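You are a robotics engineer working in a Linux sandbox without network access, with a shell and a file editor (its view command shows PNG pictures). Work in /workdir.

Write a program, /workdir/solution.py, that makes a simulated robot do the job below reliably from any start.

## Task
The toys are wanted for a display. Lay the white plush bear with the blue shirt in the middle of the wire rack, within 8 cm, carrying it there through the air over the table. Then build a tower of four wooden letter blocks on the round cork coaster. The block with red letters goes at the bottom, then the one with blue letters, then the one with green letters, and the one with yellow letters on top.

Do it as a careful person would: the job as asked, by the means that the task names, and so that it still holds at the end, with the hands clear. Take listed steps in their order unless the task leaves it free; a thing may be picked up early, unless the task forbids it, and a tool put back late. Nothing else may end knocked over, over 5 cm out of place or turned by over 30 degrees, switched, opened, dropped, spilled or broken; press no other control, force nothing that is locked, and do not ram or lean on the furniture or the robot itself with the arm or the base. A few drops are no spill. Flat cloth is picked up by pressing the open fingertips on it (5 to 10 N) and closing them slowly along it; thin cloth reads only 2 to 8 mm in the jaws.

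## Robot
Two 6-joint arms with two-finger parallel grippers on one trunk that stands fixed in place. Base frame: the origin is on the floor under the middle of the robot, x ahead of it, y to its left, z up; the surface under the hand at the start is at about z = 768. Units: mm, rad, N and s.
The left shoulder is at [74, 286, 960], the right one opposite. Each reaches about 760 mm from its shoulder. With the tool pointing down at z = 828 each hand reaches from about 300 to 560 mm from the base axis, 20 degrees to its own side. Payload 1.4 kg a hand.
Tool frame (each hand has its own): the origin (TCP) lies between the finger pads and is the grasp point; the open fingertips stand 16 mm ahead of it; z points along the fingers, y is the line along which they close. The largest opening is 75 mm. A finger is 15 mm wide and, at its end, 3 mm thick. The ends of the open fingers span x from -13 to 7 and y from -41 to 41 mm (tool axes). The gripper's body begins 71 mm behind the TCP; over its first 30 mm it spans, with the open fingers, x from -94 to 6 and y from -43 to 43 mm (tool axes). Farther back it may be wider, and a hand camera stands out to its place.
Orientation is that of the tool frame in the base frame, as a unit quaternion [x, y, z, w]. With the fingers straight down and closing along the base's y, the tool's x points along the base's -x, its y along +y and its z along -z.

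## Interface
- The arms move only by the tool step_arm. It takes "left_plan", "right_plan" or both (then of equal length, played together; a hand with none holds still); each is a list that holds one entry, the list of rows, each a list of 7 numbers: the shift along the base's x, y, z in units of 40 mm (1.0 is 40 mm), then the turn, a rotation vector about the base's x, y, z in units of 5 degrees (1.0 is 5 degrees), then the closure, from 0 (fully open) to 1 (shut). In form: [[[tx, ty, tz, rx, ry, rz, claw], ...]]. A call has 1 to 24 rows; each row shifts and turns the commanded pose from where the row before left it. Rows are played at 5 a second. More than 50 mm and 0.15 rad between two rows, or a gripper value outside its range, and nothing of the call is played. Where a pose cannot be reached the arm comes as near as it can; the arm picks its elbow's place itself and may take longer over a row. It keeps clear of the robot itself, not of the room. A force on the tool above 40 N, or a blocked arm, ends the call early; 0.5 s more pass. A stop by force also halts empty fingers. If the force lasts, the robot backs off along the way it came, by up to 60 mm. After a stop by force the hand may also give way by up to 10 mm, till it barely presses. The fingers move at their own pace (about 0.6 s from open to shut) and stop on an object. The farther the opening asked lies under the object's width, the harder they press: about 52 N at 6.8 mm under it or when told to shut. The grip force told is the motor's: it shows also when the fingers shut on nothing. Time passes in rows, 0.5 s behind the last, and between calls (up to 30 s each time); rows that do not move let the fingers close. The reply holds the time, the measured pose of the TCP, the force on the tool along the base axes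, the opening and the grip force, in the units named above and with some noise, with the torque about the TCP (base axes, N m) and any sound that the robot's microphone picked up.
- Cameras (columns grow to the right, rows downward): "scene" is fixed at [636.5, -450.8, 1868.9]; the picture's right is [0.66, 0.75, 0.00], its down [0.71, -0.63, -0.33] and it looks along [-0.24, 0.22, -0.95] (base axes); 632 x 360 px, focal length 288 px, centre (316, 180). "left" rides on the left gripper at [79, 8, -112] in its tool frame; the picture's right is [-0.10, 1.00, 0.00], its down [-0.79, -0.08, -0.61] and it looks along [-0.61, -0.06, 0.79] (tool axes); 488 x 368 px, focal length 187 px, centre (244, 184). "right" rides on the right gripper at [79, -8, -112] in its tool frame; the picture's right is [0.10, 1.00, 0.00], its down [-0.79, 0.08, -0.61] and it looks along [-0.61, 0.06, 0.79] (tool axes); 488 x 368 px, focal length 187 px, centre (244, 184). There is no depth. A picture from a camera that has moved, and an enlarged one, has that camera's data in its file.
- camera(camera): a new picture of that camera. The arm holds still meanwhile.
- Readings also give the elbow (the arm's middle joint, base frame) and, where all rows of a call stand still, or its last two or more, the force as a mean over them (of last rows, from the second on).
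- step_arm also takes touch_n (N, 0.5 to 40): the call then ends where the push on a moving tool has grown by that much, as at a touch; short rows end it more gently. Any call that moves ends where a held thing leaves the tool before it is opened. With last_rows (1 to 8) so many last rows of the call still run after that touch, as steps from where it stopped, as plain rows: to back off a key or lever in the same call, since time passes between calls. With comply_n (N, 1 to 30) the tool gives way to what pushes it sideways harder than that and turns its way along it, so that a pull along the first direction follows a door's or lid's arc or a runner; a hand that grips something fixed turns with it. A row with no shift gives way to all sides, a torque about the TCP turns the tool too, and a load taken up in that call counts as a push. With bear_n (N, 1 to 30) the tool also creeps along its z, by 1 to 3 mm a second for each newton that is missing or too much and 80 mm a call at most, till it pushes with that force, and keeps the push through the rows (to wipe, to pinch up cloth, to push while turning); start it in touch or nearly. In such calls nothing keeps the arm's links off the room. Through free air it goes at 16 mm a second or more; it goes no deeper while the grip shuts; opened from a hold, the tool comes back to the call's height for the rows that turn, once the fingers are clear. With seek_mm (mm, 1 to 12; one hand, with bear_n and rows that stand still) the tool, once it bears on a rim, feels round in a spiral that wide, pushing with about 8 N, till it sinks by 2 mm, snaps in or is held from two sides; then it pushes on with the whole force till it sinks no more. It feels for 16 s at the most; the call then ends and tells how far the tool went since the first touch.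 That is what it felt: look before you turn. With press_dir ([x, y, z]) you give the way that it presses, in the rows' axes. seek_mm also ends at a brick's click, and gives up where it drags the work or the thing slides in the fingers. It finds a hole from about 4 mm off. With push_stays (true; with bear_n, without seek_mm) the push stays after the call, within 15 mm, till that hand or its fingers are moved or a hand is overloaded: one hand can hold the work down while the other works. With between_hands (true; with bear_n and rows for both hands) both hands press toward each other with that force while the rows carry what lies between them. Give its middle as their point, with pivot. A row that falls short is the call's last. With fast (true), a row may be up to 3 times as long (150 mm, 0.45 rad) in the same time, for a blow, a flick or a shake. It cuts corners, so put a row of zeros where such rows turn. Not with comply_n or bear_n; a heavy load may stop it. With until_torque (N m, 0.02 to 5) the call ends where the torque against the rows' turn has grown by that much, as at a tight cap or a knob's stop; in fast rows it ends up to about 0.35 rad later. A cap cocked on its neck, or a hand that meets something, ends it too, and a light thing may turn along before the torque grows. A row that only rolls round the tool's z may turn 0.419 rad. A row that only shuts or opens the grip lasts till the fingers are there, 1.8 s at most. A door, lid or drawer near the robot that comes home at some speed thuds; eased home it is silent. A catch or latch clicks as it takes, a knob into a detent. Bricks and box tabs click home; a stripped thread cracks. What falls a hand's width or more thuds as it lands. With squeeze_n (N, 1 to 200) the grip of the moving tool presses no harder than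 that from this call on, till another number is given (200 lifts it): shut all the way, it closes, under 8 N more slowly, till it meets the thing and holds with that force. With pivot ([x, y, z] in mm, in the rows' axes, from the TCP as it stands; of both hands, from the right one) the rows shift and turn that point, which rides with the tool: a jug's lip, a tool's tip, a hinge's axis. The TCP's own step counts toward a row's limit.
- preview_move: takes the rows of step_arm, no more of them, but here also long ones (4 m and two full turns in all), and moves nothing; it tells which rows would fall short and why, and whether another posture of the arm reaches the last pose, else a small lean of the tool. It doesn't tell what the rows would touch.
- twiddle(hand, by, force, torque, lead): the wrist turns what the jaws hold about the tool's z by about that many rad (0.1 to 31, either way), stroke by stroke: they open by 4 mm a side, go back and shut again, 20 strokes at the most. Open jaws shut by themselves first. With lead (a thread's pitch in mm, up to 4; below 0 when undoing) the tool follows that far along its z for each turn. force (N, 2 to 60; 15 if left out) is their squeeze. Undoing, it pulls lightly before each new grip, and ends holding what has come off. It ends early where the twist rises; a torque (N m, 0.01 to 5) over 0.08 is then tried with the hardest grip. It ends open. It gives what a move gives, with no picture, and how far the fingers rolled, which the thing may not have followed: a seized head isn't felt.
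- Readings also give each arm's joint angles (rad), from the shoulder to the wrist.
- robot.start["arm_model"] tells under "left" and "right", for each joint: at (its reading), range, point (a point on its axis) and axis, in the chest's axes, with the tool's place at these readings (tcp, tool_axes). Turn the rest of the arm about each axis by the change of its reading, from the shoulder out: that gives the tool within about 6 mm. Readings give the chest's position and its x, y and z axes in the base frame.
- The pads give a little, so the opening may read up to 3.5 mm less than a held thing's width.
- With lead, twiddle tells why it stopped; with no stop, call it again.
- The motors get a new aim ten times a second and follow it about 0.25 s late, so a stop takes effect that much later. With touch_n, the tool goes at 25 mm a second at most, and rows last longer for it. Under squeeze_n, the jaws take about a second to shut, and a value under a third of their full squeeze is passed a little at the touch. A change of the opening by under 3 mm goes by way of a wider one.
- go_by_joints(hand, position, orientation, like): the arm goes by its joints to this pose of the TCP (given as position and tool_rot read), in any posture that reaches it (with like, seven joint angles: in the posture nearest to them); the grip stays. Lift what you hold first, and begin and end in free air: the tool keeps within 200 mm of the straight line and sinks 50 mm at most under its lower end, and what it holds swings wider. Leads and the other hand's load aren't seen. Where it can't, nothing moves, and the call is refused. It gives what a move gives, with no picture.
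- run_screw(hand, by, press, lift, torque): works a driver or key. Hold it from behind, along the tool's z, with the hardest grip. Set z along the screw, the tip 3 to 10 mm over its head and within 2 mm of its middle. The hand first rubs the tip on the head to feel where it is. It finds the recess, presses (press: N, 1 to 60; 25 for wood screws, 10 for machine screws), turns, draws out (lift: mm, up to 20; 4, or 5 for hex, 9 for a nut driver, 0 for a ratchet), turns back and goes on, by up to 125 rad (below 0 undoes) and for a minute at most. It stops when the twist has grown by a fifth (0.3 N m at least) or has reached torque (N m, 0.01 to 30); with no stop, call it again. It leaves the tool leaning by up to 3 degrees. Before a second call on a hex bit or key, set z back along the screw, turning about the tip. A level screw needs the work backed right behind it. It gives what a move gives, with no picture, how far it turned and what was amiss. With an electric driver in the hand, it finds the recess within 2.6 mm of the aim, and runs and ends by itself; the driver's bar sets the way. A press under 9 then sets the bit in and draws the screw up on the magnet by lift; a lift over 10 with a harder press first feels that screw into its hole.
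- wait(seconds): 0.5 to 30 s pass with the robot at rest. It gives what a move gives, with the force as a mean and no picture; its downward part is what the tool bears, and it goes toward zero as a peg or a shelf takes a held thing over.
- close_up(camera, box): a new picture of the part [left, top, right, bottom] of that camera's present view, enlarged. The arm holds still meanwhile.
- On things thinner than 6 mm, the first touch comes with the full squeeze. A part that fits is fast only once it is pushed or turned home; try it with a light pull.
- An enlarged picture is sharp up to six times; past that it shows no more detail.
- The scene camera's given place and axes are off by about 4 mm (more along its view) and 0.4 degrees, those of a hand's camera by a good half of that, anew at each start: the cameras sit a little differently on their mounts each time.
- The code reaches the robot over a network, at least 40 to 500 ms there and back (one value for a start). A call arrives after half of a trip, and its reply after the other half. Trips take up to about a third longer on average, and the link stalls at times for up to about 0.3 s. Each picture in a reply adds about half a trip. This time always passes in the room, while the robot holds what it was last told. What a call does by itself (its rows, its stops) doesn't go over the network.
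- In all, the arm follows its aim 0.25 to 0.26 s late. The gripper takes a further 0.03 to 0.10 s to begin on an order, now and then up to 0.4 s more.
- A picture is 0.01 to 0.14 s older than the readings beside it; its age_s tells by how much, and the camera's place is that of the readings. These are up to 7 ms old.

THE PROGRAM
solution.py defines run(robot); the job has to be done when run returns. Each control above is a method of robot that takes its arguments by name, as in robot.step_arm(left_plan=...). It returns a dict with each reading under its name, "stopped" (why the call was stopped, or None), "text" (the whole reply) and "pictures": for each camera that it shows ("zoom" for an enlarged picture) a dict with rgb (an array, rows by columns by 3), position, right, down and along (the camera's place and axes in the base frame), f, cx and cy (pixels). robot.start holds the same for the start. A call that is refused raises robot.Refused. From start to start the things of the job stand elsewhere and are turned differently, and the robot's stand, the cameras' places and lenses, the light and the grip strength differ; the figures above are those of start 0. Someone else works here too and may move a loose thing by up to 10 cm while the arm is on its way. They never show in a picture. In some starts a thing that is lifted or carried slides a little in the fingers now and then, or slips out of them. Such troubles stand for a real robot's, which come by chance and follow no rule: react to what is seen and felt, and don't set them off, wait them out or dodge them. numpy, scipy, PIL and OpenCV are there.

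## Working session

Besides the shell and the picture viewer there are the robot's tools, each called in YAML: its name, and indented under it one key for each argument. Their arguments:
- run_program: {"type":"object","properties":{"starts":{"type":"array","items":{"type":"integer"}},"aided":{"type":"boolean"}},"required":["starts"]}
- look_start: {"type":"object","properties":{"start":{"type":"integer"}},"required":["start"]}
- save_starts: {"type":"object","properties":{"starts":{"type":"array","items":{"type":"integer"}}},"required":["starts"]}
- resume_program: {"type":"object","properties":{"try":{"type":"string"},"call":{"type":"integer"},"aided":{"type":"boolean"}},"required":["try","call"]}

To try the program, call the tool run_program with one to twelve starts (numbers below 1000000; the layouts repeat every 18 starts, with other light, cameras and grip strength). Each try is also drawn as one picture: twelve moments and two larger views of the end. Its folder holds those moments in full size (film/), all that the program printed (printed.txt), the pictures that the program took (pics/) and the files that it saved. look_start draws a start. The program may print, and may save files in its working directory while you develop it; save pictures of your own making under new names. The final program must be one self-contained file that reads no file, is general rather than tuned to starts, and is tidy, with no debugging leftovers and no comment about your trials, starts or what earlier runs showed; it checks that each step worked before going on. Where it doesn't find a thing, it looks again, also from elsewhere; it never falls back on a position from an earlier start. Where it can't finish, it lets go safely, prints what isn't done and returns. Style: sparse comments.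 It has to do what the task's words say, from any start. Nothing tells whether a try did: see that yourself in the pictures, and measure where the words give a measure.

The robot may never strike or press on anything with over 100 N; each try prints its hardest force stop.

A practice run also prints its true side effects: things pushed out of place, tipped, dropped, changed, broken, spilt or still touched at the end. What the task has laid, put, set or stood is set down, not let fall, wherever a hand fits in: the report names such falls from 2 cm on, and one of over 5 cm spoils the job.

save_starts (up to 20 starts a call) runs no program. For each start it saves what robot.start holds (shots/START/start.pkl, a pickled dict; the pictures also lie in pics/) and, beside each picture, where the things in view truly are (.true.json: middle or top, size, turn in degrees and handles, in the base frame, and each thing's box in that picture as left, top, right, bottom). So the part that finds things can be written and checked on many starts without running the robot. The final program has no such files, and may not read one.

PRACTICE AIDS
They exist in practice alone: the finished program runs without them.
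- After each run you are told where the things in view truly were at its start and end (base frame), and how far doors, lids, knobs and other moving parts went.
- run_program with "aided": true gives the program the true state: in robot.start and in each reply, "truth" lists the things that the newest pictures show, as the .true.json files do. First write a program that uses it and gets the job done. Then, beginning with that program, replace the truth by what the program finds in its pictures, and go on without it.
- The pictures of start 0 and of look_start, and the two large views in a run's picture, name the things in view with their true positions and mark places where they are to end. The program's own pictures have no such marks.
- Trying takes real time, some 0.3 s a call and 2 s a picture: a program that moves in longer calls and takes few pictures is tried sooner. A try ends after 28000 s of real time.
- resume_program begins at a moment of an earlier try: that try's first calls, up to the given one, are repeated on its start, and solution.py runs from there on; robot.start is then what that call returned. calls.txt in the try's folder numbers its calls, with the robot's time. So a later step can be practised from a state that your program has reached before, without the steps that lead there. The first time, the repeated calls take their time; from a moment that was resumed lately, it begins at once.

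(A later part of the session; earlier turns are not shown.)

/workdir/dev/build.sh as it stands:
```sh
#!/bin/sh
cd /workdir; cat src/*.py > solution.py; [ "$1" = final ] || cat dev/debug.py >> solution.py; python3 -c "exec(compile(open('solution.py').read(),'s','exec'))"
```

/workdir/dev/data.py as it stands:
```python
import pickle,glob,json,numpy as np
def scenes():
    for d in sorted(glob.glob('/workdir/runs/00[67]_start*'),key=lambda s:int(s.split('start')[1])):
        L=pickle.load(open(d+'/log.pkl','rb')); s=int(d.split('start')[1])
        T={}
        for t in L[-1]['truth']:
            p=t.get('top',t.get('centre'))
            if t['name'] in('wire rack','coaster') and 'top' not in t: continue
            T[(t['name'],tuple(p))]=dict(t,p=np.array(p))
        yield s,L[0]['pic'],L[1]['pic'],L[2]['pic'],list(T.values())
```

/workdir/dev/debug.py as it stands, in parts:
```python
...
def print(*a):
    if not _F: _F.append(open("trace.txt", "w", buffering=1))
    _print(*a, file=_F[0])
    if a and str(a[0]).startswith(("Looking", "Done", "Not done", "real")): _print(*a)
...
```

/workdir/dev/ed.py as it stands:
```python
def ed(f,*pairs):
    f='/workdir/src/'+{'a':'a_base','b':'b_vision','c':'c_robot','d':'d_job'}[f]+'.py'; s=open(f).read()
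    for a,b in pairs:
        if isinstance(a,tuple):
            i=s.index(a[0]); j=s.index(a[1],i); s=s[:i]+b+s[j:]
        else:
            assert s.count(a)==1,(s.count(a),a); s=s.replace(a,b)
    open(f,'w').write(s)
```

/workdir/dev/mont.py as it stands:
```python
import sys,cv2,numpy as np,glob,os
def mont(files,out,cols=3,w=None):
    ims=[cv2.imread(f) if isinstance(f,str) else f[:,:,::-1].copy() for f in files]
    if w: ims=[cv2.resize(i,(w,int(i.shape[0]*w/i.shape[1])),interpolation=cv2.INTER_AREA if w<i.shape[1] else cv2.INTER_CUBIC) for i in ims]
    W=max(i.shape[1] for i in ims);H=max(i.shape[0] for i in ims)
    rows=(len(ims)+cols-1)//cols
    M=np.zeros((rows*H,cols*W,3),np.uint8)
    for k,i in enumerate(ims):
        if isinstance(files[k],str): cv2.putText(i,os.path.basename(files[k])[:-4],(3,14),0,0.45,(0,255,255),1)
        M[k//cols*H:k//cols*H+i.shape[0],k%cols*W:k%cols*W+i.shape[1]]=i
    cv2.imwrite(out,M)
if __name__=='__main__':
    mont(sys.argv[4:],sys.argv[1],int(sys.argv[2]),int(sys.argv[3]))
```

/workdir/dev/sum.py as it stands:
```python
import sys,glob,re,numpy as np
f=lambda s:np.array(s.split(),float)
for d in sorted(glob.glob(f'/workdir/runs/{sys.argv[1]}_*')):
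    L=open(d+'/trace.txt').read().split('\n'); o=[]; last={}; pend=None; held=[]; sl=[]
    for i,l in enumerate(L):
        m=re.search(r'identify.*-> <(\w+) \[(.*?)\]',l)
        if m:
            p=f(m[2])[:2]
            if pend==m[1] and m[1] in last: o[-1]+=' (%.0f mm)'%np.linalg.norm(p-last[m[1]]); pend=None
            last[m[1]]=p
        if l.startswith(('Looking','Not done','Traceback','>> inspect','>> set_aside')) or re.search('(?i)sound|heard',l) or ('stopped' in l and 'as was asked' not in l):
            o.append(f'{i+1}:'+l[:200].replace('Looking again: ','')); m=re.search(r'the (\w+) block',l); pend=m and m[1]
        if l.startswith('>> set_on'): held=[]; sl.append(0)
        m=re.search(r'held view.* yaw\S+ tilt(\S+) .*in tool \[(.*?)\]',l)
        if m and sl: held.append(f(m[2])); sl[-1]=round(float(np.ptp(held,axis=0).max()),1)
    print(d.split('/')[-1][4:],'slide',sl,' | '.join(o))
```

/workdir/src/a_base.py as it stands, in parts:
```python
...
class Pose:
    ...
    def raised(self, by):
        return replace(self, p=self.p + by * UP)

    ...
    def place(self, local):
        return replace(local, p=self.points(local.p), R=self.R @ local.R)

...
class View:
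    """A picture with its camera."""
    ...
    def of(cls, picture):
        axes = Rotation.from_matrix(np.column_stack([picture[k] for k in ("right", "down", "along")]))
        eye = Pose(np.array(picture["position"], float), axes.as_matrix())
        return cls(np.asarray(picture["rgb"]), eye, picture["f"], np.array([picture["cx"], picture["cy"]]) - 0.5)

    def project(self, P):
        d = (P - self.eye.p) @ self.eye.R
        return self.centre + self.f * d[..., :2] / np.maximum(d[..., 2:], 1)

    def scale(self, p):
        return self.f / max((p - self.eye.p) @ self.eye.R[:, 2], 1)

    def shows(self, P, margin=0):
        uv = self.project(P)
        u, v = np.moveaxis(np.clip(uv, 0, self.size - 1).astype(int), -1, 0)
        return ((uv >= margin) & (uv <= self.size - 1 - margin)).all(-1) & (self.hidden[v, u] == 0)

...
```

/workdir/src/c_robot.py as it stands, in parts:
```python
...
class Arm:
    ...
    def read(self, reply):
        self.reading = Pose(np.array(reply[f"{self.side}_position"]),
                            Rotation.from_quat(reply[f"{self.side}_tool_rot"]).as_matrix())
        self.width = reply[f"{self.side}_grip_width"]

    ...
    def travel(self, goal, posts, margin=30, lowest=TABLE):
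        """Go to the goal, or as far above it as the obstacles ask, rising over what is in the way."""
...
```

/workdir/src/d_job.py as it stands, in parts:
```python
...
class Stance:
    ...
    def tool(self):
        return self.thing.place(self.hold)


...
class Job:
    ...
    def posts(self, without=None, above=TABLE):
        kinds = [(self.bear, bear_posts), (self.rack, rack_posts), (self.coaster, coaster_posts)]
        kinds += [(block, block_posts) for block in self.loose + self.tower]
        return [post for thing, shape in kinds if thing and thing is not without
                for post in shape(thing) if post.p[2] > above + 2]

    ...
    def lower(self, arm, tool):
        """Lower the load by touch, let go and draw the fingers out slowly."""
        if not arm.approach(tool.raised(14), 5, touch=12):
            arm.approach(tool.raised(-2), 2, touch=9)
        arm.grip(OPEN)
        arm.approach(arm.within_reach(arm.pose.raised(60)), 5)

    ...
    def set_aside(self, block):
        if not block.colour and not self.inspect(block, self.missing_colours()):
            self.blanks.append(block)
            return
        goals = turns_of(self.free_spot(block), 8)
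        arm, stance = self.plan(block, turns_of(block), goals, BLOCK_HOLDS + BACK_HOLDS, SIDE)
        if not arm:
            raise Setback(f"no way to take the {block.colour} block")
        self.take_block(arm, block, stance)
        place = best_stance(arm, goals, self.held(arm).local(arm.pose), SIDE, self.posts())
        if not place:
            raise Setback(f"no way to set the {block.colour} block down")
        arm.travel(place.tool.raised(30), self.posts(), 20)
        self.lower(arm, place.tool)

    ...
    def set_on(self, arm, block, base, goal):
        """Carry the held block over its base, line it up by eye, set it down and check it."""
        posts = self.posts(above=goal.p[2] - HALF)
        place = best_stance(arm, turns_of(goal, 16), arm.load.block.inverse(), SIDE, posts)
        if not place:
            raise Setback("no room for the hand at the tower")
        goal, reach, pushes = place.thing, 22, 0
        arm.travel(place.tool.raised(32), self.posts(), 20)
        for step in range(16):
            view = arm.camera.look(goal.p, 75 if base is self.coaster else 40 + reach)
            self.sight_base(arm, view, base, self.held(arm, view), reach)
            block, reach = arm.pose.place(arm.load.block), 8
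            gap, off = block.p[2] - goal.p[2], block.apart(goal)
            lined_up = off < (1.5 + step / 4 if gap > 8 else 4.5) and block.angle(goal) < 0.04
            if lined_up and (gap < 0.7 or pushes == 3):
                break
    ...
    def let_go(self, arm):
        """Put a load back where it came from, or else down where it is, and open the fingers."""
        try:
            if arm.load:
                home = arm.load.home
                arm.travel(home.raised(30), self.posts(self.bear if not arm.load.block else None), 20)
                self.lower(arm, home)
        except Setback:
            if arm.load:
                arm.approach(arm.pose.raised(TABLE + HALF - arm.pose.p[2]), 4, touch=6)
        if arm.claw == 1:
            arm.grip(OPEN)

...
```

View /workdir/runs/017_start112/film.png

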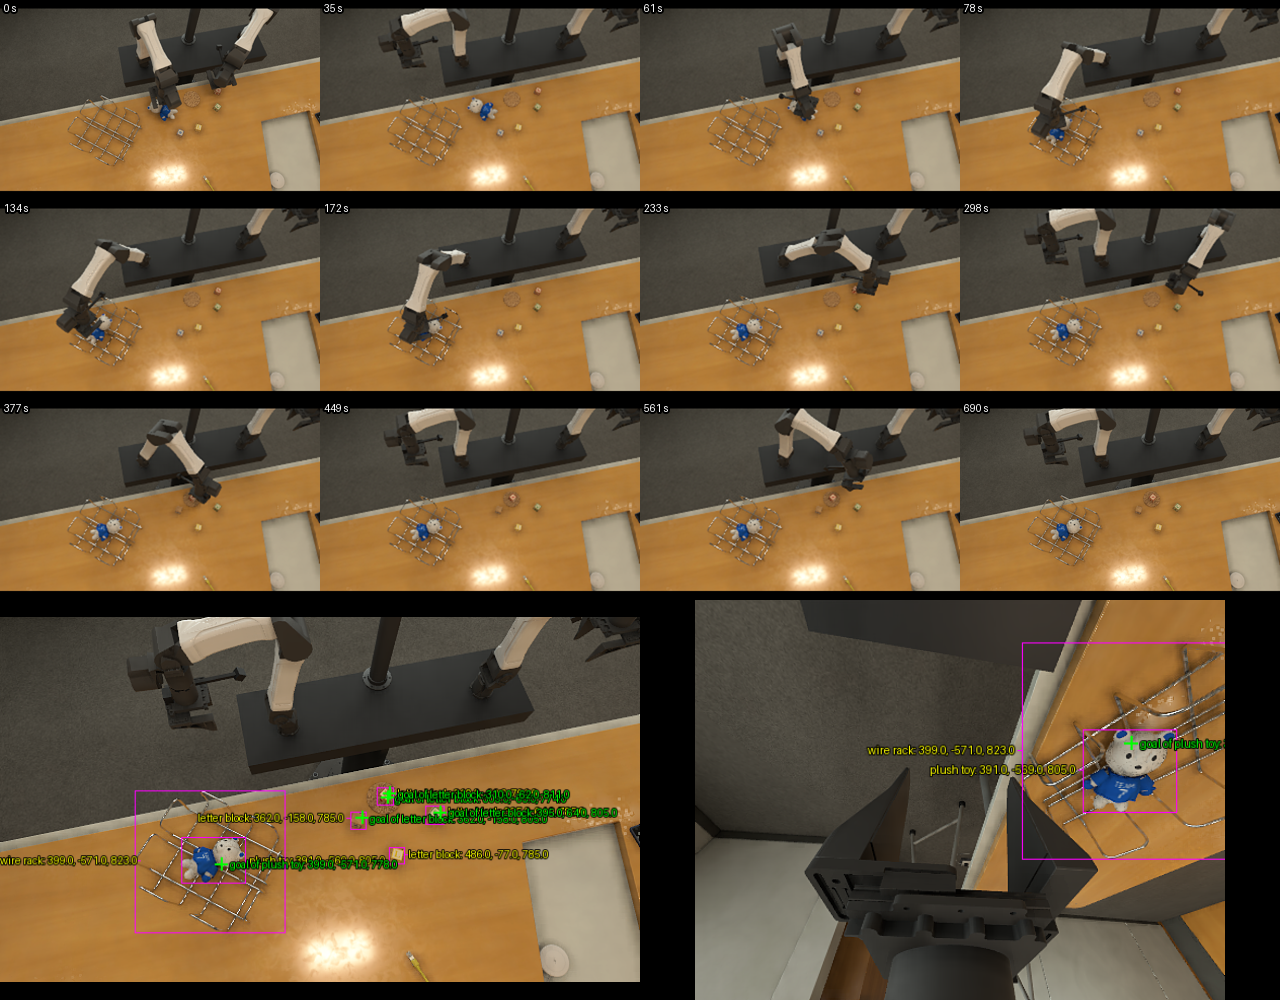

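```bash
cd /workdir; ls runs/016_start106; n=$(grep -n "DROP blue" runs/017_start112/trace.txt | cut -d: -f1); tail -n +$n runs/017_start112/trace.txt | cut -c1-210 | head -90; cat dev/show.py dev/load.py
```

```text
dump.pkl
pics
printed.txt
solution.py
trace.txt
Looking: DROP blue at row 0 of 3
   #198 move t=378.1 right rows 3 at [304.8, -55.1, 849.8] w 0.0 F [4.8, 2.5, 0.7] 
Looking again: the load slipped out.
   #199 move t=379.6 right rows 2 at [304.1, -55.3, 849.1] w 74.6 F [2.5, 0.4, -0.9] 
>> survey
   #200 move t=385.2 right rows 24 at [141.0, -514.7, 985.6] w 74.6 F [2.2, -2.8, 1.4] 
   #201 move t=386.9 right rows 5 at [68.3, -503.9, 999.0] w 74.6 F [0.3, -2.8, 1.5] 
   identify view128 < [396.2  52.5 785. ] yaw35 tilt0.0 s0.66> ('red', 'blue', 'green', 'yellow') -> <green [396.9  50.  791.5] yaw36 tilt0.7 s0.99>
   identify view129 < [309.5 -72.8 791. ] yaw35 tilt0.0 s0.57> ('red', 'blue', 'green', 'yellow') -> <red [312.2 -75.4 798.5] yaw33 tilt0.4 s1.00>
   identify view130 < [486.2 -88.8 785. ] yaw60 tilt0.0 s0.44> ('red', 'blue', 'green', 'yellow') -> <yellow [488.5 -93.  802.1] yaw61 tilt1.0 s0.78>
   identify view140 < [309.5 -72.8 791. ] yaw35 tilt0.0 s0.76> ('red', 'blue', 'green', 'yellow') -> <red [312.1 -75.4 798.5] yaw33 tilt0.4 s1.00>
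   identify view141 < [ 351.2 -545.   785. ] yaw30 tilt0.0 s0.18> ('red', 'blue', 'green', 'yellow') -> None
   identify view142 < [ 366.2 -618.8  785. ] yaw65 tilt0.0 s0.17> ('red', 'blue', 'green', 'yellow') -> None
   #223 move t=407.6 left rows 15 at [332.8, 582.5, 1006.0] w 75.2 F [-1.7, -2.4, 0.0] 
   identify view146 < [599.5 635.9 785. ] yaw15 tilt0.0 s0.40> ('red', 'blue', 'green', 'yellow') -> None
   #228 move t=414.2 left rows 15 at [71.3, 530.4, 1007.2] w 75.2 F [-0.2, 2.0, 1.1] 
>> stack
>> inspect < [599.5 635.9 785. ] yaw15 tilt0.0 s0.40> ['blue']
   #229 move t=419.9 left rows 24 at [575.9, 628.9, 880.6] w 75.2 F [-4.2, -1.8, 0.2] 
   #230 move t=421.0 left rows 1 at [571.5, 628.3, 852.3] w 75.2 F [11.9, 7.9, -0.8] 
   seek_standing view147 <blue [599.5 635.9 785. ] yaw15 tilt0.0 s0.40> 50 -> None
   #232 move t=424.8 left rows 11 at [584.9, 618.9, 860.9] w 75.2 F [4.4, 2.1, 0.8] 
   seek_standing view148 <blue [599.5 635.9 785. ] yaw15 tilt0.0 s0.40> 50 -> None
   #234 move t=431.4 left rows 24 at [97.3, 571.6, 1006.2] w 75.2 F [3.0, 5.5, 2.6] 
   #235 move t=432.9 left rows 4 at [68.9, 532.1, 1007.6] w 75.2 F [0.1, 3.0, 2.0] 
   << inspect < [599.5 635.9 785. ] yaw15 tilt0.0 s0.40> ['blue'] -> False
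Looking again: the blue block was not where it seemed to be.
>> survey
   identify view155 < [396.2  52.5 785. ] yaw35 tilt0.0 s0.66> ('red', 'blue', 'green', 'yellow') -> <green [396.7  50.3 790.5] yaw36 tilt0.8 s0.97>
   identify view156 < [309.5 -72.8 791. ] yaw35 tilt0.0 s0.57> ('red', 'blue', 'green', 'yellow') -> <red [312.2 -75.4 798.5] yaw33 tilt0.4 s1.00>
   identify view157 < [486.2 -88.8 785. ] yaw60 tilt0.0 s0.44> ('red', 'blue', 'green', 'yellow') -> <yellow [488.7 -93.4 803.2] yaw61 tilt1.7 s0.75>
   identify view167 < [309.5 -72.8 791. ] yaw35 tilt0.0 s0.76> ('red', 'blue', 'green', 'yellow') -> <red [312.2 -75.4 798.6] yaw33 tilt0.4 s1.00>
   identify view168 < [ 351.2 -545.   785. ] yaw30 tilt0.0 s0.18> ('red', 'blue', 'green', 'yellow') -> None
   identify view169 < [ 366.2 -618.8  785. ] yaw65 tilt0.0 s0.17> ('red', 'blue', 'green', 'yellow') -> None
   #257 move t=453.6 left rows 15 at [332.2, 582.9, 1004.5] w 75.2 F [-2.6, -2.1, -0.9] 
   identify view172 < [600.8 637.1 785. ] yaw20 tilt0.0 s0.35> ('red', 'blue', 'green', 'yellow') -> None
   #261 move t=460.5 left rows 18 at [450.1, 273.0, 1004.4] w 75.2 F [2.3, -0.5, 0.9] 
   #264 move t=466.7 left rows 16 at [311.9, 9.3, 1003.5] w 75.2 F [2.1, -1.3, 0.6] 
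   seek_standing view175 <red [309.7 -73.4 791. ] yaw-57 tilt0.0 s0.00> 47.472082896494626 -> <red [314.5 -71.1 791.3] yaw-56 tilt0.7 s1.00>
   true_up d [-4.8 -2.3 -0.3] [ 0.1  0.7 -0.8] s1.00 shift [ -0.9 -10.7  -7.9] twist [ 1.7 -0.1  1.1] tool < [311.1  -1.8 995.7] yaw130 tilt33.8 s0.00>
   identify view178 < [310.1 -74.2 791. ] yaw35 tilt0.0 s0.73> ('red', 'blue', 'green', 'yellow') -> <red [309.7 -73.3 791.2] yaw33 tilt0.1 s0.90>
   identify view179 < [455.7 -69.9 785. ] yaw60 tilt0.0 s0.28> ('red', 'blue', 'green', 'yellow') -> None
   #270 move t=475.9 left rows 24 at [144.9, 538.5, 1004.1] w 75.2 F [-0.4, -0.1, -0.8] 
   #271 move t=477.6 left rows 5 at [72.8, 533.7, 1007.1] w 75.2 F [0.2, 1.8, -0.1] 
>> stack
>> inspect < [455.7 -69.9 785. ] yaw60 tilt0.0 s0.28> ['blue']
   #272 move t=483.3 right rows 24 at [437.7, -105.5, 871.4] w 74.6 F [-0.4, -1.4, 0.7] 
   #273 move t=484.6 right rows 3 at [428.1, -66.7, 858.1] w 74.6 F [-1.7, -1.3, 3.8] 
   seek_standing view180 <blue [455.7 -69.9 785. ] yaw60 tilt0.0 s0.28> 50 -> None
   #275 move t=488.4 right rows 11 at [440.9, -77.5, 856.2] w 74.6 F [-2.3, -0.9, 1.7] 
   seek_standing view181 <blue [455.7 -69.9 785. ] yaw60 tilt0.0 s0.28> 50 -> None
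   #277 move t=495.0 right rows 24 at [230.0, -522.2, 974.6] w 74.6 F [2.7, -2.9, 1.7] 
   #278 move t=497.6 right rows 10 at [70.6, -502.6, 999.6] w 74.6 F [1.2, -3.5, 1.7] 
   << inspect < [455.7 -69.9 785. ] yaw60 tilt0.0 s0.28> ['blue'] -> False
Looking again: the blue block was not where it seemed to be.
>> survey
   identify view188 < [396.2  52.5 785. ] yaw35 tilt0.0 s0.66> ('red', 'blue', 'green', 'yellow') -> <green [396.8  50.1 791.1] yaw36 tilt0.7 s0.97>
   identify view189 < [309.5 -72.8 791. ] yaw35 tilt0.0 s0.56> ('red', 'blue', 'green', 'yellow') -> <red [312.2 -75.4 798.6] yaw33 tilt0.4 s1.00>
   identify view190 < [486.2 -88.8 785. ] yaw60 tilt0.0 s0.44> ('red', 'blue', 'green', 'yellow') -> <yellow [488.4 -92.8 801.4] yaw61 tilt1.0 s0.76>
   identify view200 < [309.5 -72.8 791. ] yaw35 tilt0.0 s0.77> ('red', 'blue', 'green', 'yellow') -> <red [312.2 -75.4 798.7] yaw33 tilt0.4 s1.00>
   identify view201 < [ 351.2 -545.   785. ] yaw35 tilt0.0 s0.19> ('red', 'blue', 'green', 'yellow') -> None
   identify view202 < [ 366.2 -618.8  785. ] yaw65 tilt0.0 s0.18> ('red', 'blue', 'green', 'yellow') -> None
   #300 move t=518.1 left rows 15 at [333.4, 585.9, 1005.0] w 75.2 F [-4.0, -3.1, -2.4] 
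   identify view205 < [598.3 624.6 785. ] yaw0 tilt0.0 s0.30> ('red', 'blue', 'green', 'yellow') -> None
   #304 move t=525.1 left rows 18 at [451.0, 278.5, 1003.5] w 75.2 F [2.5, 1.4, 1.3] 
   identify view208 < [717.3 258.6 785. ] yaw55 tilt0.0 s0.16> ('red', 'blue', 'green', 'yellow') -> None
   #308 move t=531.5 left rows 16 at [312.7, 10.6, 1004.0] w 75.2 F [1.7, -0.7, -0.2] 
   seek_standing view209 <red [309.7 -73.4 791. ] yaw-57 tilt0.0 s0.00> 47.33177096833948 -> <red [309.3 -73.  791.2] yaw-57 tilt0.2 s1.00>
   true_up d [ 0.4 -0.4 -0.2] [0.2 0.1 0.1] s1.00 shift [ -0.3 -11.7  -7.9] twist [1.6 0.1 1.1] tool < [312.3  -1.4 996.1] yaw130 tilt34.2 s0.00>
   identify view212 < [310. -73. 791.] yaw35 tilt0.0 s0.88> ('red', 'blue', 'green', 'yellow') -> <red [309.7 -73.5 790.9] yaw33 tilt0.1 s1.00>
   identify view213 < [454.4 -68.7 785. ] yaw60 tilt0.0 s0.29> ('red', 'blue', 'green', 'yellow') -> None
   #314 move t=540.9 left rows 24 at [142.0, 540.7, 1005.0] w 75.2 F [2.9, 3.6, 2.7] 
   #315 move t=542.5 left rows 5 at [72.0, 535.1, 1006.0] w 75.2 F [0.6, 3.1, 2.0] 
   #316 move t=546.3 right rows 15 at [330.3, -552.9, 995.4] w 74.6 F [-3.4, 1.6, -2.3] 
   identify view216 < [ 420.8 -645.7  785. ] yaw0 tilt0.0 s0.31> ('red', 'blue', 'green', 'yellow') -> None
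   identify view217 < [ 409.5 -698.2  785. ] yaw0 tilt0.0 s0.26> ('red', 'blue', 'green', 'yellow') -> None
   #321 move t=553.8 right rows 18 at [444.1, -246.8, 998.4] w 74.6 F [-1.8, -0.3, -1.5] 
   seek_standing view218 <yellow [485.7 -88.6 785. ] yaw61 tilt0.0 s0.76> 58.052242528293846 -> <yellow [ 495.  -100.8  790.1] yaw61 tilt1.0 s1.00>
   true_up d [-9.3 12.2 -5.1] [0.4 0.9 0.1] s1.00 shift [-0.8 -8.  -7.5] twist [ 2.1  1.5 -1.9] tool < [ 443.6 -254.4  991.9] yaw-175 tilt35.0 s0.00>
   identify view221 < [ 524.8 -535.9  785. ] yaw45 tilt0.0 s0.39> ('red', 'blue', 'green', 'yellow') -> None
   #326 move t=561.0 right rows 16 at [314.7, 4.7, 1003.6] w 74.6 F [-0.7, -2.3, 0.0] 
   seek_standing view222 <green [395.3  52.6 785. ] yaw36 tilt0.0 s0.97> 49.88046465126174 -> <green [386.1  63.3 786.2] yaw36 tilt0.4 s1.00>
   true_up d [  9.3 -10.7  -1.2] [-0.4 -0.2  0.3] s1.00 shift [  8.2 -17.7  -8.5] twist [ 2.2  1.7 -2.4] tool < [321.6 -12.  996.2] yaw-130 tilt35.6 s0.00>
   #330 move t=569.5 right rows 24 at [133.2, -517.2, 1003.6] w 74.6 F [0.9, -1.7, 1.2] 
   #331 move t=571.2 right rows 5 at [66.5, -503.6, 1004.9] w 74.6 F [1.6, -2.5, 1.0] 
Looking again: not found: blue block.
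>> survey
   identify view231 < [396.2  52.5 785. ] yaw35 tilt0.0 s0.66> ('red', 'blue', 'green', 'yellow') -> <green [396.8  50.3 790.8] yaw36 tilt0.7 s0.96>
   identify view232 < [309.5 -72.8 791. ] yaw35 tilt0.0 s0.56> ('red', 'blue', 'green', 'yellow') -> <red [312.1 -75.4 798.5] yaw33 tilt0.4 s1.00>
   identify view233 < [486.2 -88.8 785. ] yaw60 tilt0.0 s0.44> ('red', 'blue', 'green', 'yellow') -> <yellow [488.4 -92.8 801.2] yaw61 tilt1.0 s0.78>
exec(open('dev/load.py').read())
want=[int(x) for x in sys.argv[2].split(',')]; ims={}
for name,v,a,r in dump(sys.argv[1]):
    if v.n in want: ims[v.n]=drawn(v,[r] if r else a[:1])
mont([ims[k] for k in want if k in ims],'tmp/m.png',4,400)
import sys,glob,time,pickle
sys.path[:0]=['/workdir/dev']
from mont import mont
from data import *
for f in sorted(glob.glob('/workdir/src/*.py')): exec(compile(open(f).read(),f,'exec'))
np.set_printoptions(precision=1,suppress=True,linewidth=200)
def unplain(x):
    if isinstance(x,dict): return Pose(**x)
    if isinstance(x,list): return [unplain(y) for y in x]
    return x
def dump(run):
    d=glob.glob(f'/workdir/runs/{run}*')[0]
    for name,n,rgb,hid,(p,R,f,c),args,r in pickle.load(open(d+'/dump.pkl','rb')):
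        v=View(cv2.imdecode(rgb,1),Pose(p,R),f,c); v.hidden=cv2.imdecode(hid,0); v.n=n
        yield name,v,unplain(args),unplain(r)
def drawn(v,cubes=(),col=(0,255,255)):
    im=v.rgb.copy(); im[cv2.morphologyEx(v.hidden,cv2.MORPH_GRADIENT,np.ones((2,2)))>0]=(255,0,255)
    for c in cubes:
        if isinstance(c,Pose) and c.colour:
            for u in v.project(painted_lines(v,c)[0]): cv2.circle(im,tuple(int(round(x)) for x in u),1,col,-1)
    cv2.putText(im,str(v.n),(3,16),0,0.6,(255,255,255),2)
    return im
```

```bash
cd /workdir; tail -3 runs/016_start106/trace.txt | cut -c1-200; cat runs/016_start106/printed.txt; ls runs/017_start112/pics | sed -n '118,130p;215,226p'; cat > dev/t18.py <<'E'
exec(open('dev/load.py').read())
import json
from PIL import Image
d=sys.argv[1]; p=np.array(eval(sys.argv[2]),float); lo,hi=map(int,sys.argv[3].split('-')); ims=[]
for f in sorted(glob.glob(f'runs/{d}*/pics/*.png')):
    n=int(f.split('/')[-1].split('_')[0])
    if not lo<=n<=hi: continue
    j=json.load(open(f[:-4]+'.json')); 
    if len(ims)==0: print(j.keys())
    j['rgb']=np.array(Image.open(f).convert('RGB')); v=View.of(j)
    if v.shows(p,15):
        u=v.project(p); r=int(max(55*v.scale(p),10)); M=np.array([[150/r,0,150-u[0]*150/r],[0,150/r,150-u[1]*150/r]])
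        im=cv2.warpAffine(v.rgb,M,(300,300),flags=cv2.INTER_CUBIC); cv2.putText(im,'%d %.1f'%(n,v.scale(p)),(3,16),0,0.6,(255,255,255),2); ims.append(im)
mont(ims[:16],'tmp/m.png',4,300)
E
ls runs/017_start112/pics | head -5; cat runs/017_start112/pics/$(ls runs/017_start112/pics | grep json | sed -n 10p)
```

```text
   identify view140 < [ 446.2 -522.5  785. ] yaw55 tilt0.0 s0.19> ('red', 'blue', 'green', 'yellow') -> None
Done: the bear lies in the rack and the tower stands on the coaster.
real 783 s, cpu 112 s, 140 pictures
Looking: DROP red at row 4 of 12
Done: the bear lies in the rack and the tower stands on the coaster.
real 783 s, cpu 112 s, 140 pictures
107_zoom.png
108_zoom.json
108_zoom.png
110_zoom.json
110_zoom.png
111_zoom.json
111_zoom.png
112_zoom.json
112_zoom.png
113_zoom.json
113_zoom.png
114_zoom.json
114_zoom.png
201_zoom.json
201_zoom.png
206_zoom.json
206_zoom.png
208_zoom.json
208_zoom.png
211_zoom.json
211_zoom.png
212_zoom.json
212_zoom.png
213_zoom.json
213_zoom.png
000_left.json
000_left.png
000_right.json
000_right.png
000_scene.json
{"position": [657.7, -346.7, 1878.4], "right": [0.218, 0.9759, 0.0], "down": [0.919, -0.2053, -0.3366], "along": [-0.3285, 0.0734, -0.9416], "f": 1213.6, "cx": -255.4, "cy": 285.4, "age_s": 0.077}
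```

```bash
cd /workdir; python3 dev/sum.py 016 | cut -c1-420; python3 dev/t18.py 017_start112 "[362,-168,785]" 200-420
```

```text
start106 slide [0.2, 0.1, 0.3, 1.8] 69:Looking: DROP red at row 4 of 12
start107 slide [0.1, 0.2, 0.1] 32:Looking: DROP bear at row 6 of 21 | 35:the load slipped out. | 102:Looking: DROP red at row 0 of 16 | 159:Looking: DROP blue at row 5 of 14 | 184:what the block is to stand on is not where it was. | 200:the red block is no longer in its place on the tower. (0 mm)
start108 slide [0.2, 0.1, 0.2, 0.5] 32:Looking: DROP bear at row 1 of 24 | 35:the load slipped out.
start109 slide [0.1, 0.3] 35:Looking: DROP bear at row 2 of 7 | 38:the load slipped out. | 61:the bear has moved. | 181:Looking: DROP blue at row 5 of 12
start110 slide [0.2, 0, 0.1, 0] 34:Looking: DROP bear at row 5 of 7 | 37:the load slipped out. | 162:Looking: DROP blue at row 4 of 11 | 165:the load slipped out.
start111 slide [0.2, 0.1, 0.2] 34:Looking: DROP bear at row 5 of 7 | 37:the load slipped out. | 94:the red block has moved. (61 mm)
dict_keys(['position', 'right', 'down', 'along', 'f', 'cx', 'cy', 'age_s'])
dict_keys(['position', 'right', 'down', 'along', 'f', 'cx', 'cy', 'age_s'])
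dict_keys(['position', 'right', 'down', 'along', 'f', 'cx', 'cy', 'age_s'])
dict_keys(['position', 'right', 'down', 'along', 'f', 'cx', 'cy', 'age_s'])
dict_keys(['position', 'right', 'down', 'along', 'f', 'cx', 'cy', 'age_s'])
dict_keys(['position', 'right', 'down', 'along', 'f', 'cx', 'cy', 'age_s'])
```

View /workdir/tmp/m.png

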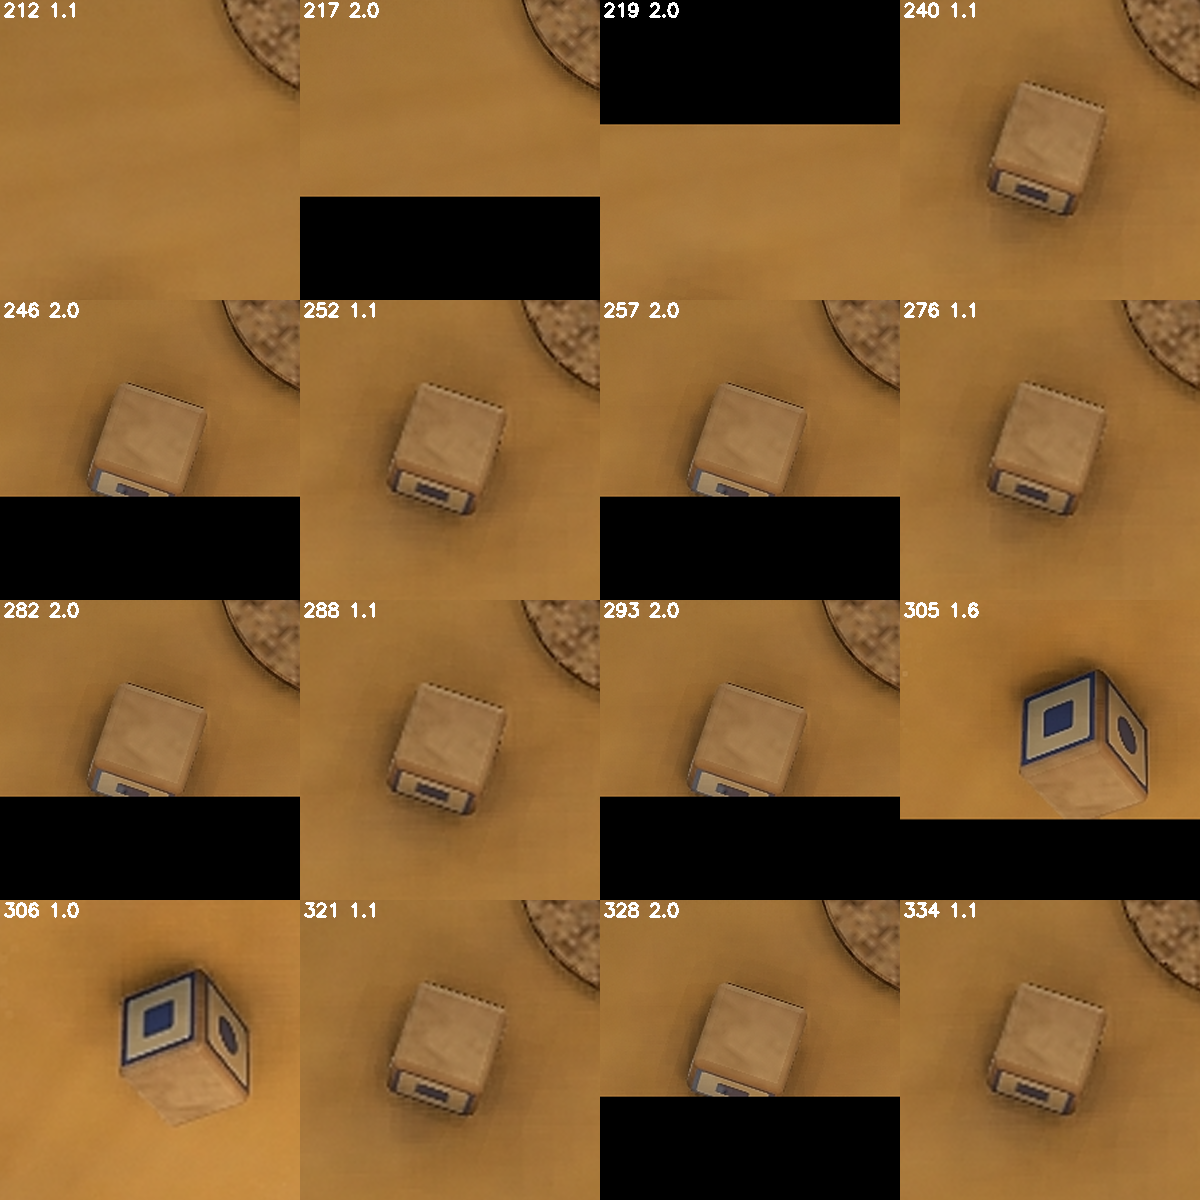

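```bash
cd /workdir; sed -n '150,215p' runs/016_start107/trace.txt | cut -c1-200; for s in 107 108 109 110 111; do echo == $s; tail -2 runs/016_start$s/trace.txt | cut -c1-200; done
```

```text
   true_up d [3.6 3.5 1.1] [1.5 0.6 0.4] s1.00 shift [ 2.8  2.5 -5.5] twist [-1.  -1.4  2.3] tool < [399.2 -36.6 879.3] yaw-179 tilt14.3 s0.00>
   #138 move t=248.4 right rows 5 at [393.2, -40.3, 838.1] w 74.4 F [4.1, 0.9, 0.8] 
   seek_standing view89 <blue [395.  -37.5 785. ] yaw1 tilt0.0 s1.00> 20 -> <blue [393.9 -36.  785.7] yaw1 tilt0.1 s1.00>
   true_up d [ 1.  -1.5 -0.7] [ 0.1  0.1 -0.1] s1.00 shift [ 3.9  1.  -6.2] twist [-1.1 -1.3  2.3] tool < [397.  -39.2 832.2] yaw-179 tilt14.3 s0.00>
   #140 move t=250.2 right rows 5 at [391.0, -37.8, 797.0] w 74.4 F [0.9, 1.4, 1.7] 
   seek_standing view90 <blue [395.  -37.5 785. ] yaw1 tilt0.0 s1.00> 20 -> <blue [394.5 -37.1 784.7] yaw1 tilt0.2 s1.00>
   true_up d [ 0.5 -0.4  0.3] [-0.2  0.2 -0.1] s1.00 shift [ 4.4  0.6 -5.8] twist [-0.9 -1.1  2.4] tool < [395.4 -36.9 791.3] yaw-179 tilt14.0 s0.00>
   #142 move t=252.3 right rows 4 at [390.4, -38.2, 795.2] w 33.0 F [0.1, 0.0, 1.1] 
>> set_on right <blue [395.  -37.5 785. ] yaw1 tilt0.0 s1.00> <red [226.7  81.6 791. ] yaw-23 tilt0.0 s0.00> <red [226.7  81.6 825. ] yaw-23 tilt0.0 s0.00>
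Looking: DROP blue at row 5 of 14
   #143 move t=254.1 right rows 5 at [351.9, -6.4, 813.5] w 33.0 F [4.1, 3.7, -2.5] 
   #144 move t=259.4 right rows 9 at [220.3, 77.5, 860.1] w 33.1 F [0.4, 1.0, -1.9] 
   held view91 <blue [216.2  80.  831.5] yaw-21 tilt1.7 s1.00> in tool [14.1 -0.9 20.2]
   seek_standing view91 <red [226.7  81.6 791. ] yaw-23 tilt0.0 s0.00> 22 -> <red [215.4  87.7 790.5] yaw-17 tilt2.4 s0.82>
   true_up d [11.3 -6.1  0.5] [-0.  -2.4 -6.6] s0.82 shift [11.8 -6.3 -5. ] twist [-0.2 -3.1  9.1] held <blue [224.9  74.  832. ] yaw-28 tilt1.6 s1.00>
   #146 move t=261.1 right rows 2 at [222.9, 84.6, 868.5] w 33.1 F [-2.2, -5.2, -2.3] 
   held view92 <blue [227.7  82.  841.2] yaw-24 tilt0.8 s1.00> in tool [14.  -0.8 20.1]
   seek_standing view92 <red [226.7  81.6 791. ] yaw-23 tilt0.0 s0.00> 14 -> <red [225.6  81.8 795.6] yaw-23 tilt1.7 s0.57>
   true_up d [ 1.3 -0.2 -3.5] [-0.1  0.1  0.2] s0.58 shift [13.2 -6.5 -8.6] twist [-0.1 -3.   8.9] held <blue [229.   81.8 837.6] yaw-24 tilt0.8 s1.00>
   #148 move t=262.6 right rows 1 at [219.9, 87.1, 872.2] w 33.1 F [-3.9, -9.1, -0.9] 
   held view93 <blue [226.6  84.2 841.9] yaw-23 tilt0.5 s0.97> in tool [14.  -0.8 20.2]
   seek_standing view93 <red [226.7  81.6 791. ] yaw-23 tilt0.0 s0.00> 14 -> <red [227.1  80.8 792.8] yaw-23 tilt4.4 s0.51>
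   true_up d [0.4 0.7 0.1] [0.1 0.  0.1] s0.55 shift [13.6 -5.9 -8.5] twist [-0.2 -3.   8.9] held <blue [227.   84.8 842. ] yaw-23 tilt0.6 s0.97>
   #150 move t=263.7 right rows 1 at [221.3, 86.7, 871.5] w 32.9 F [1.0, 2.8, 0.7] 
   held view94 <blue [227.1  83.9 840.1] yaw-23 tilt0.5 s1.00> in tool [14.  -0.8 20.3]
   seek_standing view94 <red [226.7  81.6 791. ] yaw-23 tilt0.0 s0.00> 14 -> <red [230.4  80.9 785.1] yaw-24 tilt0.6 s0.60>
   true_up d [-3.7  0.7  5.9] [ 0.4 -0.4  0.4] s0.60 shift [ 9.3 -5.7 -2.6] twist [-0.8 -3.2  8.6] held <blue [223.   84.2 846. ] yaw-23 tilt1.0 s1.00>
   #152 move t=265.2 right rows 2 at [223.6, 85.0, 866.8] w 32.9 F [-3.4, -7.0, 0.3] 
   held view95 <blue [225.2  81.6 839.6] yaw-23 tilt0.2 s0.99> in tool [14.  -0.8 20.2]
   seek_standing view95 <red [226.7  81.6 791. ] yaw-23 tilt0.0 s0.00> 14 -> <red [226.8  81.5 790.2] yaw-23 tilt0.7 s0.58>
   true_up d [ 0.3  0.1 -0.3] [ 0. -0. -0.] s0.60 shift [ 9.6 -5.6 -2.9] twist [-0.8 -3.2  8.7] held <blue [225.5  81.7 839.3] yaw-23 tilt0.3 s0.99>
   #154 move t=267.3 right rows 5 at [225.3, 84.9, 857.5] w 32.9 F [-1.3, -2.1, 2.4] 
   held view96 <blue [227.6  82.1 831.9] yaw-23 tilt0.2 s0.97> in tool [14.  -0.8 20.3]
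   seek_standing view96 <red [226.7  81.6 791. ] yaw-23 tilt0.0 s0.00> 14 -> None
Looking again: what the block is to stand on is not where it was.
   #156 move t=270.9 right rows 12 at [385.6, -32.1, 827.8] w 33.1 F [-4.7, -2.7, 1.9] 
>> lower right < [394.8 -37.6 789.4] yaw-179 tilt14.2 s0.00>
   #157 move t=272.6 right rows 5 at [386.2, -32.4, 814.8] w 33.1 F [-5.6, -4.7, 6.0] 
   #158 move t=275.2 right rows 13 at [383.3, -33.7, 815.7] w 33.1 F [-2.0, -1.7, 0.8] stopped in row 10 (right hand): the force on the tool changed by as much as was asked; the commanded pose now lie
   #159 move t=276.6 right rows 2 at [384.2, -32.9, 816.1] w 75.2 F [-2.8, -3.1, 0.0] 
   #160 move t=279.8 right rows 13 at [383.2, -34.6, 865.4] w 75.2 F [1.4, 1.8, -2.5] 
>> survey
   #161 move t=285.4 right rows 24 at [155.5, -535.9, 991.2] w 75.2 F [1.4, -4.3, 1.2] 
   #162 move t=287.2 right rows 6 at [60.1, -517.1, 1000.9] w 75.2 F [-0.2, 0.1, 0.2] 
   identify view103 < [347.5 143.8 785. ] yaw65 tilt0.0 s0.53> ('red', 'blue', 'green', 'yellow') -> <green [345.9 142.7 790.7] yaw69 tilt0.3 s0.75>
   identify view104 < [210.3  89.4 791. ] yaw70 tilt0.0 s0.51> ('red', 'blue', 'green', 'yellow') -> <red [209.5  88.8 796.9] yaw74 tilt0.4 s1.00>
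   identify view105 < [318.8  88.8 785. ] yaw15 tilt0.0 s0.36> ('red', 'blue', 'green', 'yellow') -> <yellow [315.3  86.1 799.9] yaw14 tilt0.6 s0.90>
   identify view106 < [376.2 -35.  785. ] yaw10 tilt0.0 s0.32> ('red', 'blue', 'green', 'yellow') -> <blue [373.9 -34.7 793.9] yaw9 tilt0.4 s1.00>
   identify view107 < [ 388.8 -405.   785. ] yaw60 tilt0.0 s0.22> ('red', 'blue', 'green', 'yellow') -> None
   identify view108 < [ 418.8 -405.   785. ] yaw30 tilt0.0 s0.19> ('red', 'blue', 'green', 'yellow') -> None
Looking again: the red block is no longer in its place on the tower.
>> survey
   find_rack view-1 (130, -900, 730, 400) -> < [ 428. -452.  778.] yaw178 tilt0.0 s0.20>
   find_bear view-1 (130, -900, 730, 400) -> < [ 442. -448.  798.] yaw-24 tilt0.0 s1.56>
   find_coaster view-1 (130, -900, 730, 400) -> < [226.  78. 774.] yaw0 tilt0.0 s0.74>
   identify view119 < [347.5 143.8 785. ] yaw65 tilt0.0 s0.51> ('red', 'blue', 'green', 'yellow') -> <green [345.7 142.7 791.1] yaw69 tilt0.4 s0.75>
   identify view120 < [210.3  89.4 791. ] yaw75 tilt0.0 s0.50> ('red', 'blue', 'green', 'yellow') -> <red [209.6  88.8 796.6] yaw74 tilt0.3 s1.00>
   identify view121 < [318.8  87.5 785. ] yaw15 tilt0.0 s0.36> ('red', 'blue', 'green', 'yellow') -> <yellow [315.3  86.1 799.8] yaw14 tilt0.6 s0.88>
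   identify view122 < [375. -35. 785.] yaw10 tilt0.0 s0.33> ('red', 'blue', 'green', 'yellow') -> <blue [373.8 -34.8 794.1] yaw9 tilt0.4 s1.00>
   identify view123 < [ 511.2 -465.   785. ] yaw20 tilt0.0 s0.26> ('red', 'blue', 'green', 'yellow') -> None
   identify view124 < [ 468.8 -452.5  785. ] yaw0 tilt0.0 s0.24> ('red', 'blue', 'green', 'yellow') -> None
>> stack
   << plan <red [210.4  89.3 791. ] yaw74 tilt0.0 s1.00> [(np.float64(0.0), <red [210.4  89.3 791. ] yaw74 tilt0.0 s1.00>), (np.float64(1.959434878635765e-15), <red [210.4  89.3 791. ] yaw164 tilt0.0 
>> take_block left <red [210.4  89.3 791. ] yaw74 tilt0.0 s1.00> Stance(18.0 < [210.4  89.3 797. ] yaw164 tilt0.0 s0.00> w62)
   #191 move t=319.8 left rows 2 at [62.2, 518.1, 1004.6] w 61.8 F [0.2, -0.5, -0.4] 
   #192 move t=325.1 left rows 23 at [203.7, 85.3, 898.5] w 61.8 F [0.2, -0.2, 2.1] 
== 107
   #230 move t=360.0 left rows 2 at [62.7, 518.7, 1003.9] w 74.9 F [0.6, 1.5, 0.7] 
   #231 move t=365.6 left rows 24 at [435.7, 111.2, 914.8] w 74.9 F [-6.3, 3.7, -0.5] 
== 108
   seek_standing view148 <yellow [291.4 -72.9 893. ] yaw-58 tilt0.0 s0.00> 12 -> <yellow [291.3 -73.3 894.9] yaw-58 tilt0.7 s1.00>
>> survey
== 109
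   #183 move t=340.6 right rows 24 at [146.3, -550.1, 978.6] w 74.8 F [0.1, -1.0, -2.7] 
   #184 move t=342.3 right rows 5 at [73.9, -545.4, 988.4] w 74.8 F [1.1, -2.2, -0.4] 
== 110
   #219 move t=391.4 left rows 4 at [451.6, 223.3, 789.1] w 33.1 F [-0.6, 0.5, 1.8] 
>> set_on left <green [464.8 218.7 785. ] yaw-48 tilt0.0 s1.00> <blue [311.6 -52.4 825. ] yaw-55 tilt0.0 s0.00> <blue [311.6 -52.4 859. ] yaw-55 tilt0.0 s0.00>
== 111
   #213 move t=366.2 right rows 2 at [340.0, -107.7, 866.6] w 74.6 F [-2.2, -0.7, -0.1] 
   #214 move t=367.9 right rows 5 at [338.6, -109.0, 904.0] w 74.6 F [2.5, 1.8, -2.4] 
```

```bash
cd /workdir; python3 - <<'E'
exec(open('/workdir/dev/ed.py').read())
ed('d',("arm.travel(place.tool.raised(32), self.posts(), 20)","arm.travel(place.tool.raised(38), self.posts(), 35)"),
 ("        arm.travel(place.tool.raised(30), self.posts(), 20)\n        self.lower(arm, place.tool)","        arm.travel(place.tool.raised(35), self.posts())\n        self.lower(arm, place.tool)"),
 ("arm.travel(home.raised(30), self.posts(self.bear if not arm.load.block else None), 20)","arm.travel(home.raised(35), self.posts(None if arm.load.block else self.bear))"))
E
dev/build.sh; rm -rf runs/00[0-9]_*/pics runs/01[0-3]_*/pics; du -sh runs
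```

```text
2.8G	runs
```

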